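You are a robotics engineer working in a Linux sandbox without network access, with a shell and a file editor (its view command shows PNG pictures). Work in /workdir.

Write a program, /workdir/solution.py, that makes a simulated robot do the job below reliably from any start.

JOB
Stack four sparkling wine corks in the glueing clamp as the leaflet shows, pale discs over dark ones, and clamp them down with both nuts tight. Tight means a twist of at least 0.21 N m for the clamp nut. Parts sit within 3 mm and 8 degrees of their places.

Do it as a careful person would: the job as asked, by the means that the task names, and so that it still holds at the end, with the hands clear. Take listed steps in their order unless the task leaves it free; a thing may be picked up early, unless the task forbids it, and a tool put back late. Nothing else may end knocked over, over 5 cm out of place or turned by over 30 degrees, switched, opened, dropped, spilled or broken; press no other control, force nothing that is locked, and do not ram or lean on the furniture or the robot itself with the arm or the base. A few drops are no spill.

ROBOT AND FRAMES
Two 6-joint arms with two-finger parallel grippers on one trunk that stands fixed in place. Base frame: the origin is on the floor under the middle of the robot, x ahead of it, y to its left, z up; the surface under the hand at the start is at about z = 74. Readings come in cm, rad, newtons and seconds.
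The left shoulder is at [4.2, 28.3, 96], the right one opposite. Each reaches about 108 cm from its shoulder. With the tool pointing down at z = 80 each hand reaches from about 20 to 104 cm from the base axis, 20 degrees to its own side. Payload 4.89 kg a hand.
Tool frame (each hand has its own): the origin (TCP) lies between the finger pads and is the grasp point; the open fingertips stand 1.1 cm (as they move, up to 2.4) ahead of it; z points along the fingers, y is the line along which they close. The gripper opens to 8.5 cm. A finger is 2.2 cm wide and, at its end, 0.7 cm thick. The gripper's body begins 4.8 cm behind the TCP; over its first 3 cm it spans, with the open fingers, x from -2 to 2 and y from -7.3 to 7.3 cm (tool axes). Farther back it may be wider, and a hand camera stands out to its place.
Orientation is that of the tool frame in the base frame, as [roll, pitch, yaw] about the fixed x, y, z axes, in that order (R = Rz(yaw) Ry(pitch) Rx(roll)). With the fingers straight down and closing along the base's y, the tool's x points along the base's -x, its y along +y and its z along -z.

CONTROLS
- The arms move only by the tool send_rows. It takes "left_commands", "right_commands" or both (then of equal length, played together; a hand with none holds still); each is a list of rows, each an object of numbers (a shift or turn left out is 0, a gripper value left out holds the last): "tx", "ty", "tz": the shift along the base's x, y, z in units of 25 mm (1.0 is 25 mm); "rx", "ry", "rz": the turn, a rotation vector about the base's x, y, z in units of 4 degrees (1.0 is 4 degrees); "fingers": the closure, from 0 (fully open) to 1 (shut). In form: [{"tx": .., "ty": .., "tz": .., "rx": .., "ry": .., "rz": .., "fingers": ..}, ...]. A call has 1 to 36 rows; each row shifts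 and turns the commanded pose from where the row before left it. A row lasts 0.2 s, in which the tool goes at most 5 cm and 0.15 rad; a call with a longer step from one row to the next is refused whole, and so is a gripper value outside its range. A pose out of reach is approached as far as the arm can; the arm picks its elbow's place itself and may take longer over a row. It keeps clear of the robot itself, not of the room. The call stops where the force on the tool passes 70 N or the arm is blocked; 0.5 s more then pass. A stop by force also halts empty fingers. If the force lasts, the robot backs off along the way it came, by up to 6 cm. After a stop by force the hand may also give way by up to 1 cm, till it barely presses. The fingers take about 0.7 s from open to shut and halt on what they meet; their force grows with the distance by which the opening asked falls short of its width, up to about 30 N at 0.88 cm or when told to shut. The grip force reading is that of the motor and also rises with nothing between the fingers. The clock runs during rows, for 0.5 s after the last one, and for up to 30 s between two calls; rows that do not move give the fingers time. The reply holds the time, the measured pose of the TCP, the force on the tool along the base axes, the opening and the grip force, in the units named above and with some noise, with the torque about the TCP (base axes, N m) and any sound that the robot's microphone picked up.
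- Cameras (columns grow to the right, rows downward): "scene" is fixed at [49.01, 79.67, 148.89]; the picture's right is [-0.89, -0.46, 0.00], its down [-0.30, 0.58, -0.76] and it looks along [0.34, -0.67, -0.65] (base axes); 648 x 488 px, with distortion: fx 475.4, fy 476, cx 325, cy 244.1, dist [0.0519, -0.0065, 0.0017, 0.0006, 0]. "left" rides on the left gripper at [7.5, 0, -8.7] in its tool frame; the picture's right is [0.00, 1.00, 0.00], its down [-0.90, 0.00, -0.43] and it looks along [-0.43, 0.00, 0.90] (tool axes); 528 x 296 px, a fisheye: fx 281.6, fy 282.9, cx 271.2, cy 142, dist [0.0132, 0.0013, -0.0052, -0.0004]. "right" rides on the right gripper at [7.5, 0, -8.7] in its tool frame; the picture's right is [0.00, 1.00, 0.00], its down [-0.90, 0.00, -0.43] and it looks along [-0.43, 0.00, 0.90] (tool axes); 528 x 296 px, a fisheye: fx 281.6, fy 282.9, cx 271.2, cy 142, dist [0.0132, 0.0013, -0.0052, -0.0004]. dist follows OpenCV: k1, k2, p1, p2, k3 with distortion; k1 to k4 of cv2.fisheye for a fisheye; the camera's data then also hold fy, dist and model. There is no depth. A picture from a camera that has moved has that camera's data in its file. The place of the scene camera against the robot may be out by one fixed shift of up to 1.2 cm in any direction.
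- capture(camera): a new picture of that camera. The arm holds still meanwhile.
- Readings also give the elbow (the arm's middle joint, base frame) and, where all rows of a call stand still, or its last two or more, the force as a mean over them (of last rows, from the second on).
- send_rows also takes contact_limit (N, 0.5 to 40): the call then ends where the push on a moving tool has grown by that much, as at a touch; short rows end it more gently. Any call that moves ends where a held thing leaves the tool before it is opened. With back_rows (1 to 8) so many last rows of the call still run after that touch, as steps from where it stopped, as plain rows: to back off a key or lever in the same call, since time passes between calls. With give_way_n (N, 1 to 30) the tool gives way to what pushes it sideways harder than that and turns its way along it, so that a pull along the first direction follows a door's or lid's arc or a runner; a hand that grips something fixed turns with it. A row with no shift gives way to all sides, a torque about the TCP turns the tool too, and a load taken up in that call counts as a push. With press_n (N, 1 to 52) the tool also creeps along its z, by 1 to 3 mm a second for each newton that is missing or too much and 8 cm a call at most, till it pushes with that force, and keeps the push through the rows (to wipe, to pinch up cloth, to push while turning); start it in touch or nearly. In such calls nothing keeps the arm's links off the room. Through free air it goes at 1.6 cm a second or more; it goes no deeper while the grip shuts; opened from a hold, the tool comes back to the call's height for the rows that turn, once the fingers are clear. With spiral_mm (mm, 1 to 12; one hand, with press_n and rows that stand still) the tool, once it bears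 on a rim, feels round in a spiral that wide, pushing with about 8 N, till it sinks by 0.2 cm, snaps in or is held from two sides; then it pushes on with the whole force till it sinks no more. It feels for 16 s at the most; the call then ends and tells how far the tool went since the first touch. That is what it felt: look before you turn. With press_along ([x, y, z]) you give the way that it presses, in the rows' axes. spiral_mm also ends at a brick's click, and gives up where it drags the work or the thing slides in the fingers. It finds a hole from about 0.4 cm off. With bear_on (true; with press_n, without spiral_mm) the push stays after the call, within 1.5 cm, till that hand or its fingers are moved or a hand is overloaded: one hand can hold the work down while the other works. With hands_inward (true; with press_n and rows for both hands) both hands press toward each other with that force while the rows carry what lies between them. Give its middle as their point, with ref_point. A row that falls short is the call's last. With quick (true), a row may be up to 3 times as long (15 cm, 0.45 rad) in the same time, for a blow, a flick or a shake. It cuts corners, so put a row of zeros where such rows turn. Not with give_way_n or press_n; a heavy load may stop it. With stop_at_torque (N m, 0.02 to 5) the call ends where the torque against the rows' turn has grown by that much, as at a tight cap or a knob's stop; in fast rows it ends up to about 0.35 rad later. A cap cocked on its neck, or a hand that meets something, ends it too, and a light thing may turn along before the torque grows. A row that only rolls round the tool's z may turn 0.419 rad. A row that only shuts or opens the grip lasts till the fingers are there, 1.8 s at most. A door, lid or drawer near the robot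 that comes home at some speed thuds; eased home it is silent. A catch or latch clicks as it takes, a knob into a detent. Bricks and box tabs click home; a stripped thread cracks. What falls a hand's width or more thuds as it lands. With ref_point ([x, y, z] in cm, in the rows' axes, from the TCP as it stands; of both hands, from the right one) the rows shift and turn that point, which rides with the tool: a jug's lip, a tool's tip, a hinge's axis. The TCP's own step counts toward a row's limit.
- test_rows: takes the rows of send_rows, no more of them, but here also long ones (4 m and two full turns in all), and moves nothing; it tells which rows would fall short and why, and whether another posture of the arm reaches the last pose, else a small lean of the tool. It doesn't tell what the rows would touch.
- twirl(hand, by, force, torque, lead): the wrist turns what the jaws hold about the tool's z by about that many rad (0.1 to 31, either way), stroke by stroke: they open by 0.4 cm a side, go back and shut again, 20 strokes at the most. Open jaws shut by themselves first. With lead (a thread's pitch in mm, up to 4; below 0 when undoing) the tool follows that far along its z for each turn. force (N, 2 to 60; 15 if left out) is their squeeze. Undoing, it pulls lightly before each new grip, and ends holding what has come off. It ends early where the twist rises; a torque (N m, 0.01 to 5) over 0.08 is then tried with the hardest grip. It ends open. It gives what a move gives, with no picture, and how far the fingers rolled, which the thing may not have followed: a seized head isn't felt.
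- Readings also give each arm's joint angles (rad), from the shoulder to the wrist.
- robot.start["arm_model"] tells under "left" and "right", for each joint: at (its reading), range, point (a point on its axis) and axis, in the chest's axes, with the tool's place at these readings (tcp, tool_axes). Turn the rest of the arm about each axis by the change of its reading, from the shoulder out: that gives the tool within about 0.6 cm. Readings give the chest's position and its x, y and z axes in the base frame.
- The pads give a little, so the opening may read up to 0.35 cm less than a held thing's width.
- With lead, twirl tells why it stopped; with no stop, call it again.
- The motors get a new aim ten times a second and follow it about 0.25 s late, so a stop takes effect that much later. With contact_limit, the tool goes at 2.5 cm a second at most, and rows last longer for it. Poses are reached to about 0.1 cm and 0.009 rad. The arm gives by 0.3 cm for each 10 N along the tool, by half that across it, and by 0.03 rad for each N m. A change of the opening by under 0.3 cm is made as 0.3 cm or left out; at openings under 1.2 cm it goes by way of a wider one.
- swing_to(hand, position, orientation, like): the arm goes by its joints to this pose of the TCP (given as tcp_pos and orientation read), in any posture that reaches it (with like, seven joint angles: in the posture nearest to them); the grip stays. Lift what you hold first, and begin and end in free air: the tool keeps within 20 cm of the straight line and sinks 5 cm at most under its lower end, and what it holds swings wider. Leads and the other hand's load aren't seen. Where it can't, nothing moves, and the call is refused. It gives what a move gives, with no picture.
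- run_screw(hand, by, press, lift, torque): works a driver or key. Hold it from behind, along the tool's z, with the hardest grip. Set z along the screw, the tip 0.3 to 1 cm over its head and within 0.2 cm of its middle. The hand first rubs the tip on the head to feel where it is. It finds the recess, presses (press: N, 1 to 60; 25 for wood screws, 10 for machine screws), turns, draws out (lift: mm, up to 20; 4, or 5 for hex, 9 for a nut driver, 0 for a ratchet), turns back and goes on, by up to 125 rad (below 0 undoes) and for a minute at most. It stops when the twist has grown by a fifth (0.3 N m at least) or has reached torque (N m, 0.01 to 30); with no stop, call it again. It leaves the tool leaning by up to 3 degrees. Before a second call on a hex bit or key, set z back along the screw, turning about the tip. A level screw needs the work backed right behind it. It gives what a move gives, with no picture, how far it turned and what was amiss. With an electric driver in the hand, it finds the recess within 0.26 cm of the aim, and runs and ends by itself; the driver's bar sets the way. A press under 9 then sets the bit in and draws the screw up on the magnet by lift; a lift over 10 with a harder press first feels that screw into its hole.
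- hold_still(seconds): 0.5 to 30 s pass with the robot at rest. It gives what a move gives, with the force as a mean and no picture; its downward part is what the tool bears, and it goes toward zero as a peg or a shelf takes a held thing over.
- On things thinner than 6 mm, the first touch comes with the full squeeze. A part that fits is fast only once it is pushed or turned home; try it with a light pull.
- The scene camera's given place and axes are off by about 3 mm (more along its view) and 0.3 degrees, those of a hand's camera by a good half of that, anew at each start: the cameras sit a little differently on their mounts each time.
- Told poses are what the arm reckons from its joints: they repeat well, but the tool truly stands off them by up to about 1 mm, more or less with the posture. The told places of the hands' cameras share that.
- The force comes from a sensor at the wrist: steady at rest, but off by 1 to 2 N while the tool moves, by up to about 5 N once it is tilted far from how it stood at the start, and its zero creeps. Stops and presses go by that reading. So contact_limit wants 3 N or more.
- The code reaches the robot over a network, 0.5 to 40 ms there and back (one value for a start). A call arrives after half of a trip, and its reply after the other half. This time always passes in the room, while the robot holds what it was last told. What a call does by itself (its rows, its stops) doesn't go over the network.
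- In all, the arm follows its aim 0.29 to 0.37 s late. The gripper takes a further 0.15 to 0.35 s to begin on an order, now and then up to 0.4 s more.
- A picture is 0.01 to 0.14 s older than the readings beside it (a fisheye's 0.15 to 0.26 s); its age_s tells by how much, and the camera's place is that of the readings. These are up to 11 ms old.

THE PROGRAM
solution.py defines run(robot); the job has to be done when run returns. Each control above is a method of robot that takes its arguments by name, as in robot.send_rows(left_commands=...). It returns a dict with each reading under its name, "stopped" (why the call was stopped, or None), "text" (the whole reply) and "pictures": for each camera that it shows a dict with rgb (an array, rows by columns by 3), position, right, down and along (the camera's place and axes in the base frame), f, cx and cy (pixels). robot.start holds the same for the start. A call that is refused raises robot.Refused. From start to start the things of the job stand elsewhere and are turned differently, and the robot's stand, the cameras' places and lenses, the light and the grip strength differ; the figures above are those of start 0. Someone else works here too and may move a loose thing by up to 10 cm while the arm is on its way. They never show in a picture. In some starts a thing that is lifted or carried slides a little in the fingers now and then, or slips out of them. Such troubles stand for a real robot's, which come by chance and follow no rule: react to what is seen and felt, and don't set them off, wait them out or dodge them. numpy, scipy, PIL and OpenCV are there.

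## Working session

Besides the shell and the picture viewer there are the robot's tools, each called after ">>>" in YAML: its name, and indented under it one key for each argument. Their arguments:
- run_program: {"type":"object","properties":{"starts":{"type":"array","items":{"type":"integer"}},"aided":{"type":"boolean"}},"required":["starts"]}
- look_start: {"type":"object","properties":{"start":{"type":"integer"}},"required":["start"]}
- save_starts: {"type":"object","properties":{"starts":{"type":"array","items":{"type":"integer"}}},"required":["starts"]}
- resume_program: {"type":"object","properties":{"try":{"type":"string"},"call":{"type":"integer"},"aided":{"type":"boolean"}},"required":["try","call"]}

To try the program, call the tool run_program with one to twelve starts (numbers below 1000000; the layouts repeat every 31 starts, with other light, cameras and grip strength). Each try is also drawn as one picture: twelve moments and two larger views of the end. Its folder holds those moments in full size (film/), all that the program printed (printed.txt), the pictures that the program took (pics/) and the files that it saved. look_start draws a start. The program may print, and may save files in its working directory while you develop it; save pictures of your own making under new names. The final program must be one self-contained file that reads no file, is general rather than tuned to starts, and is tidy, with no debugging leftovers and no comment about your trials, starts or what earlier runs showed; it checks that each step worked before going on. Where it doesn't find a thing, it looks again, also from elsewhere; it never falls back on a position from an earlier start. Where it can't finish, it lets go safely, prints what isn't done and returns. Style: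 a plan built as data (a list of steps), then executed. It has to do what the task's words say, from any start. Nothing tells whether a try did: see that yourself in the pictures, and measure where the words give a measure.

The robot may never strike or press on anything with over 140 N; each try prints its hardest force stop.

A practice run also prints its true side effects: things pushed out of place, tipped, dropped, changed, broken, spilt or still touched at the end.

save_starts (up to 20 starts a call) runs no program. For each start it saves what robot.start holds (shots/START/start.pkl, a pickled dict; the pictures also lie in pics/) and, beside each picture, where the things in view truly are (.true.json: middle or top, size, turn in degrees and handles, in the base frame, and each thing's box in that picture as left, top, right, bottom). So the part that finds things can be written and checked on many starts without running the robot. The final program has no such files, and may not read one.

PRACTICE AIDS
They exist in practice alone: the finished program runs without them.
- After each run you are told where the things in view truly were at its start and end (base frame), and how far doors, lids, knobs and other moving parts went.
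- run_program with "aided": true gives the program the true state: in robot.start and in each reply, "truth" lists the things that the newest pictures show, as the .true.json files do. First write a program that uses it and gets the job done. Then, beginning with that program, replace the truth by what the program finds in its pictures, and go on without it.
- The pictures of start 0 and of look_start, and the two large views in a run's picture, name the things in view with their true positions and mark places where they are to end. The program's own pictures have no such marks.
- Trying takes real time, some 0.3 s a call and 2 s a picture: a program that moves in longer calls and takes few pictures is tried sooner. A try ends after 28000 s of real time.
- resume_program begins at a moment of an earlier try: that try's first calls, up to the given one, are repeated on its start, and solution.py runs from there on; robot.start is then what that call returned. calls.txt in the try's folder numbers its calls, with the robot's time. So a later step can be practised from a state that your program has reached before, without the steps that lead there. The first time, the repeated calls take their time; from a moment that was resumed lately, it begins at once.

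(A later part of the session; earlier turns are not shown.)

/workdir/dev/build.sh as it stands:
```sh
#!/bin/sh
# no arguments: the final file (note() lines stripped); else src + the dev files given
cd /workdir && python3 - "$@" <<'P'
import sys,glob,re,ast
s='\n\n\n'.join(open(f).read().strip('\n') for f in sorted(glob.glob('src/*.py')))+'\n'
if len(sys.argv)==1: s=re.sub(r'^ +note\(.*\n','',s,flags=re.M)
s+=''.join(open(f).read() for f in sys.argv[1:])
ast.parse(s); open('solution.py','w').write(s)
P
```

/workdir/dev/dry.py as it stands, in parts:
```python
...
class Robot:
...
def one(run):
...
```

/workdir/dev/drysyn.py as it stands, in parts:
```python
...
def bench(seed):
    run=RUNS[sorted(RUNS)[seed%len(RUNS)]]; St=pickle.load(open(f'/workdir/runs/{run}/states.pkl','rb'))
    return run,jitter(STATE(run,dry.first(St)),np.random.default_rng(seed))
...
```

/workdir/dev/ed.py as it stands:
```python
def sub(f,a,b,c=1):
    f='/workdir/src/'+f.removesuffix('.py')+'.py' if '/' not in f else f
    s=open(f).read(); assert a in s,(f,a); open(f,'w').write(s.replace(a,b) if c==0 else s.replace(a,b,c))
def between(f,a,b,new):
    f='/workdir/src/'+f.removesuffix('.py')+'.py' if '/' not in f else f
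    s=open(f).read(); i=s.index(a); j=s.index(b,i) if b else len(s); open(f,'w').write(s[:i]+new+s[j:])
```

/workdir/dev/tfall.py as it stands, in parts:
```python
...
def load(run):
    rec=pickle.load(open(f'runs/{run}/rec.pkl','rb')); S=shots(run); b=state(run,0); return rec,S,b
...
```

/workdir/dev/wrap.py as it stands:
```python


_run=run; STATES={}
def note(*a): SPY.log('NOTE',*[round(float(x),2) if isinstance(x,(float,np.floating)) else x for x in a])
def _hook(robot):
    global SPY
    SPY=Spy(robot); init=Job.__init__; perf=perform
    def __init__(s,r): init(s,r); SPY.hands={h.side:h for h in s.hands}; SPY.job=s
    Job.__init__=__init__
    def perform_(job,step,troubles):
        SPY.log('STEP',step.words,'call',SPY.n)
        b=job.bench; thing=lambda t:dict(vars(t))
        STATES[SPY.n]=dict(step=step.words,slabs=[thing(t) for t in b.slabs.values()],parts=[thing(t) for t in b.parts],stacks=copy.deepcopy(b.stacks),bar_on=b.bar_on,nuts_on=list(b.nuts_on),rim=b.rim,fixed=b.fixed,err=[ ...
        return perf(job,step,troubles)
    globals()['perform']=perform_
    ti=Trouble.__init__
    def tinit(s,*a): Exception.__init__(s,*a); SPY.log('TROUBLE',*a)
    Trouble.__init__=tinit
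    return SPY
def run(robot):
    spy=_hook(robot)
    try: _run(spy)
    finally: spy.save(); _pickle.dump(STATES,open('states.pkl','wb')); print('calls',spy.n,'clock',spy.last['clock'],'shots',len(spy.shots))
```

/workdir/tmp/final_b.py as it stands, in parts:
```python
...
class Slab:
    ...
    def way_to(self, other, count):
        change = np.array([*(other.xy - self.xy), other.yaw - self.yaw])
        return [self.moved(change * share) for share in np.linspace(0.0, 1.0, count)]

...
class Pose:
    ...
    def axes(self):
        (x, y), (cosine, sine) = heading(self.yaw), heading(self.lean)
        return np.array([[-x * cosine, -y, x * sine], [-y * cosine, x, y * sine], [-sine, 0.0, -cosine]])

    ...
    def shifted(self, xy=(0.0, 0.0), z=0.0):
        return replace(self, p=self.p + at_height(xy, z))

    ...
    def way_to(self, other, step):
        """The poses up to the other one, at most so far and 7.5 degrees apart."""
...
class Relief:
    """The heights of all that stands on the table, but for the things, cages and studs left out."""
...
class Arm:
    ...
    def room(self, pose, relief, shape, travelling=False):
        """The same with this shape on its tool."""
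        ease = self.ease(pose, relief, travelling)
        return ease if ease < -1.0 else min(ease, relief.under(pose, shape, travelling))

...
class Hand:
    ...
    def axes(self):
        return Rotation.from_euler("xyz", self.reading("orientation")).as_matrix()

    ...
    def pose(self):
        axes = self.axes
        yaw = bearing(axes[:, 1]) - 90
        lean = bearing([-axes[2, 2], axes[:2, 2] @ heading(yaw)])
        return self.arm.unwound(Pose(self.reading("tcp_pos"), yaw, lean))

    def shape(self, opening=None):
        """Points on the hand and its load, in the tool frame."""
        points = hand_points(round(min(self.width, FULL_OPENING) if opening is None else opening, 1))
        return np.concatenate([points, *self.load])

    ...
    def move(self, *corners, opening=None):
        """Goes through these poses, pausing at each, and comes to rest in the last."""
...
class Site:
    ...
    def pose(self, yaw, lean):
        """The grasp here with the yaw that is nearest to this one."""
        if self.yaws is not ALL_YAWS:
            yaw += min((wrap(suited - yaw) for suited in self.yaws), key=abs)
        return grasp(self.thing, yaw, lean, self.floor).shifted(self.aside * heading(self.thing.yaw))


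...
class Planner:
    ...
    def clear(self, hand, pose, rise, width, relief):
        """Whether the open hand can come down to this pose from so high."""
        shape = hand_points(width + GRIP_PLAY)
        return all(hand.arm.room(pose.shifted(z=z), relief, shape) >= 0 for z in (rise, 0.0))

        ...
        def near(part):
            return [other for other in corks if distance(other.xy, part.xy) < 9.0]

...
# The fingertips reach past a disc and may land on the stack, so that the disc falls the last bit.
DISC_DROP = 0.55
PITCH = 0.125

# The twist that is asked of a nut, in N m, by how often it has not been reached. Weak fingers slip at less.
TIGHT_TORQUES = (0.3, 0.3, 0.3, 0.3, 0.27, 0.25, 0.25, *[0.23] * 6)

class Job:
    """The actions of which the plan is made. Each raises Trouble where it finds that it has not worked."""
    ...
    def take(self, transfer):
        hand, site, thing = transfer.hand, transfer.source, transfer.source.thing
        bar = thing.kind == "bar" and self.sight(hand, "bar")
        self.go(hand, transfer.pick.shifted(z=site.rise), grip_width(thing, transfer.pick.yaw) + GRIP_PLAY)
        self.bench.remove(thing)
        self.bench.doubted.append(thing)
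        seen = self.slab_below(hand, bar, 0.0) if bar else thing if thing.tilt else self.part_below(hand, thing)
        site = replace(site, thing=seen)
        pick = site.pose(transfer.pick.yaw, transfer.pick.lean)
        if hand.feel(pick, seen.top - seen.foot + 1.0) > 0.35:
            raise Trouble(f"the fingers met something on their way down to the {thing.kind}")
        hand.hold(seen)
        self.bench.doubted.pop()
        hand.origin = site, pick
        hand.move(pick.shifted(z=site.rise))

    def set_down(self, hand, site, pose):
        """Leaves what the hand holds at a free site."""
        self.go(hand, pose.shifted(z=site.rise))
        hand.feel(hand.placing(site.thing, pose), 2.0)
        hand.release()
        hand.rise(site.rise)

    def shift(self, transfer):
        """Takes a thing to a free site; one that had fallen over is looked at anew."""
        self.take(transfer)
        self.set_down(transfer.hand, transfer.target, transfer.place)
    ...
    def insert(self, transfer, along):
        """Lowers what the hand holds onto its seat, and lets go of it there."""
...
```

View /workdir/tmp/v.png

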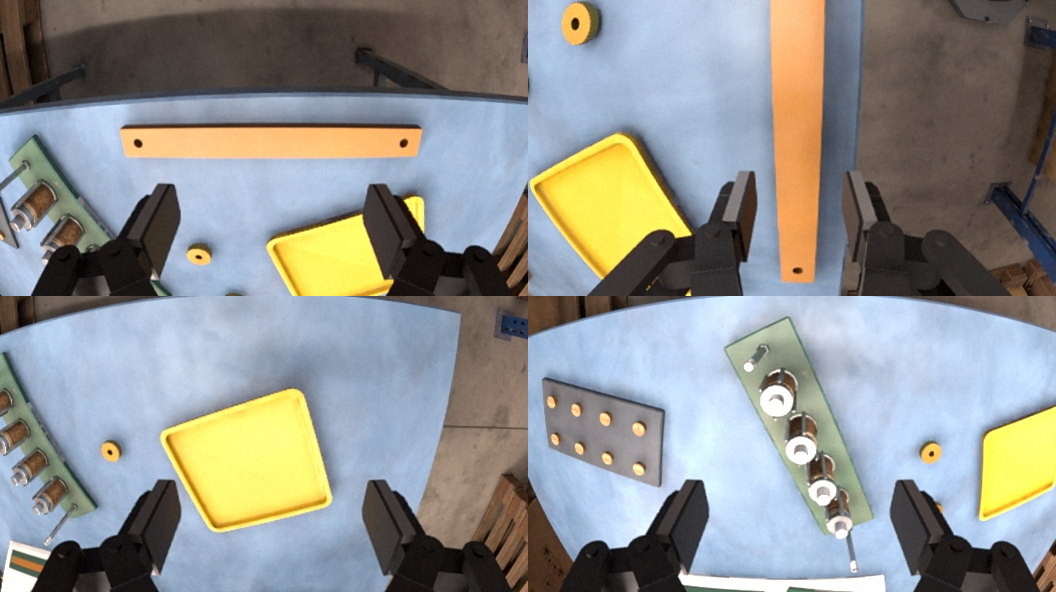

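```bash
cd /workdir && sh dev/build.sh dev/spy.py dev/wrap.py
```

```text
(no output)
```

>>> run_program:
  starts: [195]
  aided: true

```text
start 195: the program ran to its end; ended at 1383 s after 511 calls; force stops 0; side effects: none; picture: runs/045_start195/film.png
truly, at the start (base frame, cm): clamp base middle [79.6, 7.2, 79.5], turned -177.0 degrees; cork body middle [86.1, 40.8, 76.2], turned -72.0 degrees; dark cork disc middle [81.6, -16.7, 76.1], turned -106.0 degrees; pale cork disc middle [75.5, -14.9, 76.1], turned -106.0 degrees; press pad middle [89.0, 16.3, 75.2], turned -66.0 degrees; cork body middle [83.8, 47.6, 76.2], turned -72.0 degrees; dark cork disc middle [80.0, -22.1, 76.1], turned -106.0 degrees; pale cork disc middle [73.9, -20.2, 76.1], turned -106.0 degrees; press pad middle [76.2, -2.9, 75.2], turned 175.0 degrees; cork body middle [79.6, 38.7, 76.2], turned -72.0 degrees; dark cork disc middle [78.4, -27.4, 76.1], turned -106.0 degrees; pale cork disc middle [72.3, -25.6, 76.1], turned -106.0 degrees; press pad middle [85.7, -43.8, 75.2], turned 175.0 degrees; cork body middle [77.4, 45.5, 76.2], turned -72.0 degrees; dark cork disc middle [76.9, -32.8, 76.1], turned -106.0 degrees; pale cork disc middle [70.7, -31.0, 76.1], turned -106.0 degrees
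truly, at the end (base frame, cm): clamp base middle [78.0, 7.4, 79.5], turned -155.0 degrees; cork body middle [80.6, 8.6, 77.2], turned -66.0 degrees; press pad middle [85.7, 10.9, 81.4], turned -61.0 degrees; cork body middle [85.7, 10.9, 77.2], turned -67.0 degrees; dark cork disc middle [75.5, 6.2, 79.3], turned -101.0 degrees; pale cork disc middle [75.5, 6.2, 79.8], turned -100.0 degrees; press pad middle [80.6, 8.6, 81.3], turned -179.0 degrees; cork body middle [70.4, 3.8, 77.2], turned -66.0 degrees; dark cork disc middle [70.5, 3.9, 79.3], turned -101.0 degrees; pale cork disc middle [70.4, 3.8, 79.8], turned -101.0 degrees; press pad middle [70.5, 3.8, 81.3], turned 100.0 degrees; cork body middle [75.5, 6.2, 77.2], turned -65.0 degrees; pale cork disc middle [80.6, 8.6, 79.9], turned -70.0 degrees; press pad middle [75.5, 6.1, 81.3], turned 5.0 degrees; clamp bar middle [78.0, 7.4, 83.1], turned -155.0 degrees; clamp nut middle [89.7, 12.7, 84.5], turned -60.0 degrees
put a pad into cage 4: the pad is not where it was
Done: four corks are stacked and both nuts are tight.
calls 511 clock 1382.8 shots 110
```

```bash
cd /workdir && awk '/STEP lay the bar/{p=1} /STEP set a nut on stud 1/{p=0} p' runs/045_start195/log.txt | cut -c1-170; sh dev/build.sh /dev/null; cat > dev/dryedge.py <<'EOF'
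"""how near the table's edge a carried thing comes, in the dry run"""
import sys; sys.path.insert(0,'/workdir/dev')
from dry import *
import dry
SEND=Robot.send_rows; LOG=[]; JOB=[]
init=so.Job.__init__
def init_(s,r): init(s,r); JOB[:]=[s]
so.Job.__init__=init_
def send(s,**k):
    for h in('left','right'):
        for row in k.get(h+'_commands',[]):
            r=SEND(s,**{h+'_commands':[row]})
            hd=JOB[0].hands[h=='right'] if JOB else None
            if hd and hd.held is not None:
                hd.readings.update(s.r); pts=hd.pose.p+hd.load[0]@hd.pose.axes.T; c=pts.mean(0); (x0,y0),(x1,y1)=JOB[0].bench.rim
                LOG.append((CUR[0],id(hd.held),hd.held.kind,min(c[0]-x0,c[1]-y0,y1-c[1]),pts[:,2].min()-74,min(pts[:,0].min()-x0,pts[:,1].min()-y0)))
    return dict(s.r,stopped=None)
Robot.send_rows=send
def two(run):
    LOG.clear(); JOB.clear(); text=one(run); out=[l for l in text.split('\n')[1:]]; risk=0
    for key,g in itertools.groupby(LOG,key=lambda r:r[:3]):
        g=np.array([r[3:] for r in g]); near=(g[:,0]<7)&(g[:,1]>1); risk+=near.sum()
        if g[:,0].min()<g[0,0]-1 and g[:,0].min()<7 or near.sum()>6:
            out.append(f'  {key[0]} ({key[2]}): from {g[0,0]:.1f} least {g[:,0].min():.1f} overhang {-g[:,2].min():.1f} rows near {near.sum()}/{len(g)} highest near {g[near,1].max():.1f}')
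    return '\n'.join([text.split('\n')[0]+f' near {risk}/{len(LOG)}']+out)
if __name__=='__main__':
    runs={}
    for r in sorted(glob.glob('/workdir/runs/*/states.pkl')):
        r=r.split('/')[-2]
        if r[:3] not in('022','023','026') and len(pickle.load(open(f'/workdir/runs/{r}/states.pkl','rb')))>2: runs[int(r.split('start')[1])%31]=r
    with Pool(2) as P:
        for r in P.imap(two,[runs[int(a)] for a in sys.argv[1:]] or [runs[k] for k in sorted(runs)]): print(r,flush=True)
EOF
timeout 560 python3 dev/dryedge.py > tmp/edge0.txt 2>&1; cut -c1-140 tmp/edge0.txt
```

```text
STEP lay the bar on the pads call 339
  #340 t740.4 l move<travel<go<sight 8r  [76.61, 10.23, 88.76] y-64.9 l0.1 F[-0.3, 0.3, -0.2] g0.1 w8.48
  #341 shot 82 left look<slab_seen<sight<sight_base
NOTE slab base 1 0.87 [78.12  7.31] 24.72 [0.15 0.02]
  #342 t743.9 l move<travel<go<hover 14r  [77.93, 7.28, 88.88] y24.6 l-0.1 F[-0.1, 0.6, -0.8] g0.1 w8.48
  #343 shot 83 left look<slab_seen<slab_below<hover
NOTE slab base 2 1.0 [78.02  7.45] 24.64 [-0.1   0.14]
  #344 t746.6 l move<travel<go<sight 10r  [60.79, 33.0, 88.99] y-1.0 l0.0 F[0.2, -0.4, 0.5] g0.0 w8.48
  #345 shot 84 left look<slab_seen<sight<take
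NOTE slab bar 1 1.0 [64.24 32.8 ] 88.68 [ 0.18 -0.08]
  #346 t750.1 l move<travel<go<take 14r  [64.07, 32.87, 82.52] y88.9 l0.1 F[-0.9, 0.4, 0.2] g0.1 w4.09
  #347 shot 85 left look<slab_seen<slab_below<take
NOTE slab bar 2 1.0 [64.1 32.8] 88.89 [-0.14  0.  ]
  #348 t753.6 l feel<take<fetch<install 14r contact_limit=6.0 [64.09, 32.8, 76.6] y88.9 l0.1 F[-0.3, 0.6, 0.5] g0.1 w4.09
  #349 t755.1 l grip<hold<take<fetch 1r  [64.07, 32.8, 76.6] y88.9 l-0.2 F[0.5, 0.7, 0.8] g40.1 w3.0
  #350 t756.5 l move<take<fetch<install 4r  [64.07, 32.79, 82.45] y88.9 l0.2 F[-0.6, 0.4, -2.7] g40.2 w3.0
  #351 t760.0 l move<travel<go<hover 14r  [78.0, 7.25, 88.94] y24.7 l-0.1 F[-0.7, 0.7, -2.6] g40.0 w3.0
  #352 t762.7 l feel<insert<install<perform 10r contact_limit=6.0 [78.05, 7.41, 85.27] y24.7 l-0.2 F[-0.2, 0.3, -3.0] g39.7 w3.0
  #353 t764.0 l grip<release<insert<install 1r  [78.03, 7.43, 85.24] y24.7 l-0.2 F[-0.1, 0.4, 0.3] g0.1 w4.17
  #354 t765.2 l move<rise<insert<install 3r  [78.0, 7.44, 89.07] y24.7 l-0.0 F[-0.1, 0.3, -0.3] g0.0 w4.17
043_start124 L0 rows 1970 routes 84 14s near 11/584
  lay the bar on the pads (bar): from 6.9 least 6.9 overhang -3.3 rows near 7/24 highest near 12.4
030_start63 L1 rows 1871 routes 83 12s near 15/542
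  put a pad into cage 4 (pad): from 4.9 least 4.9 overhang -3.4 rows near 8/25 highest near 13.1
  lay the bar on the pads (bar): from 5.1 least 5.1 overhang -3.4 rows near 7/24 highest near 12.4
030_start64 L2 rows 2346 routes 97 23s near 6/625
032_start65 L3 rows 2097 routes 89 14s near 7/586
  lay the bar on the pads (bar): from 4.9 least 4.9 overhang -3.0 rows near 7/25 highest near 12.4
042_start1058 L4 rows 2102 routes 89 15s near 0/571
030_start67 L5 rows 2049 routes 87 16s near 7/571
  lay the bar on the pads (bar): from 7.0 least 7.0 overhang -3.8 rows near 7/24 highest near 12.4
030_start68 L6 rows 2151 routes 89 15s near 4/569
034_start100 L7 rows 2275 routes 101 32s near 13/600
  set a nut on stud 2 (nut): from 5.5 least 5.5 overhang -4.0 rows near 7/21 highest near 12.4
034_start101 L8 rows 2024 routes 87 15s near 8/567
  set a nut on stud 2 (nut): from 4.5 least 4.5 overhang -3.0 rows near 8/23 highest near 12.4
045_start195 L9 rows 2129 routes 101 23s near 22/543
  lay the bar on the pads (bar): from 4.0 least 4.0 overhang -1.6 rows near 9/29 highest near 12.4
  set a nut on stud 2 (nut): from 19.0 least 6.0 overhang -4.5 rows near 9/22 highest near 12.4
034_start103 L10 rows 2304 routes 104 20s near 18/570
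  lay the bar on the pads (bar): from 4.5 least 4.5 overhang -1.3 rows near 7/25 highest near 12.4
043_start135 L11 rows 2050 routes 87 13s near 0/565
034_start105 L12 rows 2082 routes 89 14s near 30/576
  put a pad into cage 1 (pad): from 4.1 least 4.1 overhang -2.6 rows near 8/27 highest near 8.6
  put a pad into cage 3 (pad): from 6.6 least 5.2 overhang -3.7 rows near 15/35 highest near 7.3
  set a nut on stud 2 (nut): from 6.5 least 6.5 overhang -5.0 rows near 7/25 highest near 12.4
043_start137 L13 rows 2076 routes 89 15s near 12/577
043_start138 L14 rows 1819 routes 78 10s near 20/557
  put a pad into cage 4 (pad): from 4.1 least 4.1 overhang -2.6 rows near 8/28 highest near 13.1
034_start108 L15 rows 2059 routes 87 13s near 0/578
043_start140 L16 rows 2427 routes 108 23s near 14/581
  put a pad into cage 2 (pad): from 3.9 least 3.9 overhang -2.4 rows near 7/28 highest near 8.6
  lay the bar on the pads (bar): from 6.2 least 6.2 overhang -0.3 rows near 7/26 highest near 12.4
043_start141 L17 rows 2033 routes 87 14s near 14/562
  put a pad into cage 2 (pad): from 3.2 least 3.2 overhang -1.8 rows near 7/25 highest near 8.6
  lay the bar on the pads (bar): from 5.1 least 5.1 overhang -2.2 rows near 7/27 highest near 12.4
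043_start142 L18 rows 2114 routes 89 14s near 32/561
  put a pale disc into cage 2 (pale disc): from 6.7 least 6.7 overhang -5.2 rows near 7/31 highest near 13.1
  put a pale disc into cage 3 (pale disc): from 6.1 least 6.1 overhang -4.6 rows near 7/30 highest near 13.1
  put a pale disc into cage 4 (pale disc): from 5.6 least 5.6 overhang -4.1 rows near 7/30 highest near 13.1
  lay the bar on the pads (bar): from 6.3 least 6.3 overhang -2.7 rows near 7/25 highest near 12.4
043_start143 L19 rows 2453 routes 108 22s near 6/600
029_start51 L20 rows 2093 routes 87 13s near 0/579
033_start21 L21 rows 2234 routes 97 19s near 14/585
  set a nut on stud 1 (nut): from 6.5 least 6.5 overhang -5.0 rows near 7/24 highest near 12.4
  set a nut on stud 2 (nut): from 6.7 least 6.7 overhang -5.2 rows near 7/24 highest near 12.4
042_start115 L22 rows 1987 routes 85 12s near 6/566
043_start147 L23 rows 2117 routes 98 21s near 15/576
043_start148 L24 rows 2466 routes 108 23s near 11/605
  put a pale disc into cage 4 (pale disc): from 6.8 least 6.8 overhang -5.2 rows near 7/32 highest near 13.1
027_start56 L25 rows 2533 routes 110 32s near 7/623
  put a pad into cage 2 (pad): from 3.2 least 3.2 overhang -1.8 rows near 7/26 highest near 8.6
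032_start88 L26 rows 2074 routes 87 15s near 6/578
029_start58 L27 rows 2438 routes 108 23s near 11/590
  put a pad into cage 4 (pad): from 6.5 least 6.5 overhang -5.0 rows near 7/39 highest near 13.1
042_start1082 L28 rows 2058 routes 97 18s near 19/531
  put a pad into cage 4 (pad): from 3.2 least 3.2 overhang -1.8 rows near 10/24 highest near 7.4
  set a nut on stud 2 (nut): from 18.4 least 5.7 overhang -4.2 rows near 9/19 highest near 12.4
043_start153 L29 rows 2022 routes 98 25s near 18/556
  bring the clamp within reach (bar): from 3.8 least 3.8 overhang -0.0 rows near 9/31 highest near 6.0
  set a nut on stud 1 (nut): from 22.0 least 5.1 overhang -3.6 rows near 9/24 highest near 12.4
043_start154 L30 rows 2223 routes 104 25s near 13/561
  set a nut on stud 2 (nut): from 19.1 least 6.0 overhang -4.5 rows near 9/19 highest near 12.4
```

```bash
cd /workdir && python3 - <<'EOF'
import sys; sys.path.insert(0,'dev')
from ed import *
sub('i_job','''        hand.origin = site, pick
        hand.move(pick.shifted(z=site.rise))
''','''        hand.origin = site, pick
        hand.move(pick.shifted(z=site.rise))
        self.leave_edge(hand)

    def leave_edge(self, hand):
        """Brings the load in from the table's edge, as far as there is room, before it is carried higher."""
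        pose, relief, shape, (near, far) = hand.pose, Relief(self.bench), hand.shape(), self.bench.rim
        inward = np.clip(pose.p[:2], near + EDGE_ROOM, [np.inf, far[1] - EDGE_ROOM]) - pose.p[:2]
        way = list(itertools.takewhile(lambda step: hand.arm.room(step, relief, shape, True) >= 0.0,
                                       pose.way_to(pose.shifted(inward), 1.0)))
        if len(way) > 1:
            hand.move(way[-1])
''')
sub('i_job','''DISC_DROP = 0.55
PITCH = 0.125
''','''DISC_DROP = 0.55

EDGE_ROOM = 10.0
PITCH = 0.125
''')
EOF
sh dev/build.sh /dev/null; timeout 570 python3 dev/dryedge.py > tmp/edge1.txt 2>&1; grep -v " rows [0-9]* routes" tmp/edge1.txt | cut -c1-140; for f in tmp/edge0.txt tmp/edge1.txt; do grep " routes " $f | awk '{split($NF,a,"/"); n+=a[1]; r+=$4; k++} END{print k" layouts, rows near the edge "n", rows "r}'; done
```

```text
  set a nut on stud 2 (nut): from 19.0 least 6.0 overhang -4.5 rows near 9/22 highest near 12.4
  put a pad into cage 1 (pad): from 4.1 least 4.1 overhang -2.6 rows near 10/30 highest near 8.6
  put a pale disc into cage 4 (pale disc): from 6.8 least 6.8 overhang -5.2 rows near 7/32 highest near 13.1
  set a nut on stud 2 (nut): from 18.4 least 5.7 overhang -4.2 rows near 9/19 highest near 12.4
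  set a nut on stud 1 (nut): from 22.0 least 5.1 overhang -3.6 rows near 9/24 highest near 12.4
  set a nut on stud 2 (nut): from 19.1 least 6.0 overhang -4.5 rows near 9/19 highest near 12.4
31 layouts, rows near the edge 359, rows 66676
31 layouts, rows near the edge 248, rows 66901
```

```bash
cd /workdir && sh dev/build.sh && cp solution.py tmp/final_c.py && cp -r src tmp/src_ctx11c && echo "long lines: $(awk 'length>120' solution.py | wc -l)"; grep -n "note(\|open(\|pickle\|truth" solution.py; python3 -c "import solution; print(len(solution.PLAN),'steps')"
```

```text
long lines: 0
29 steps
```

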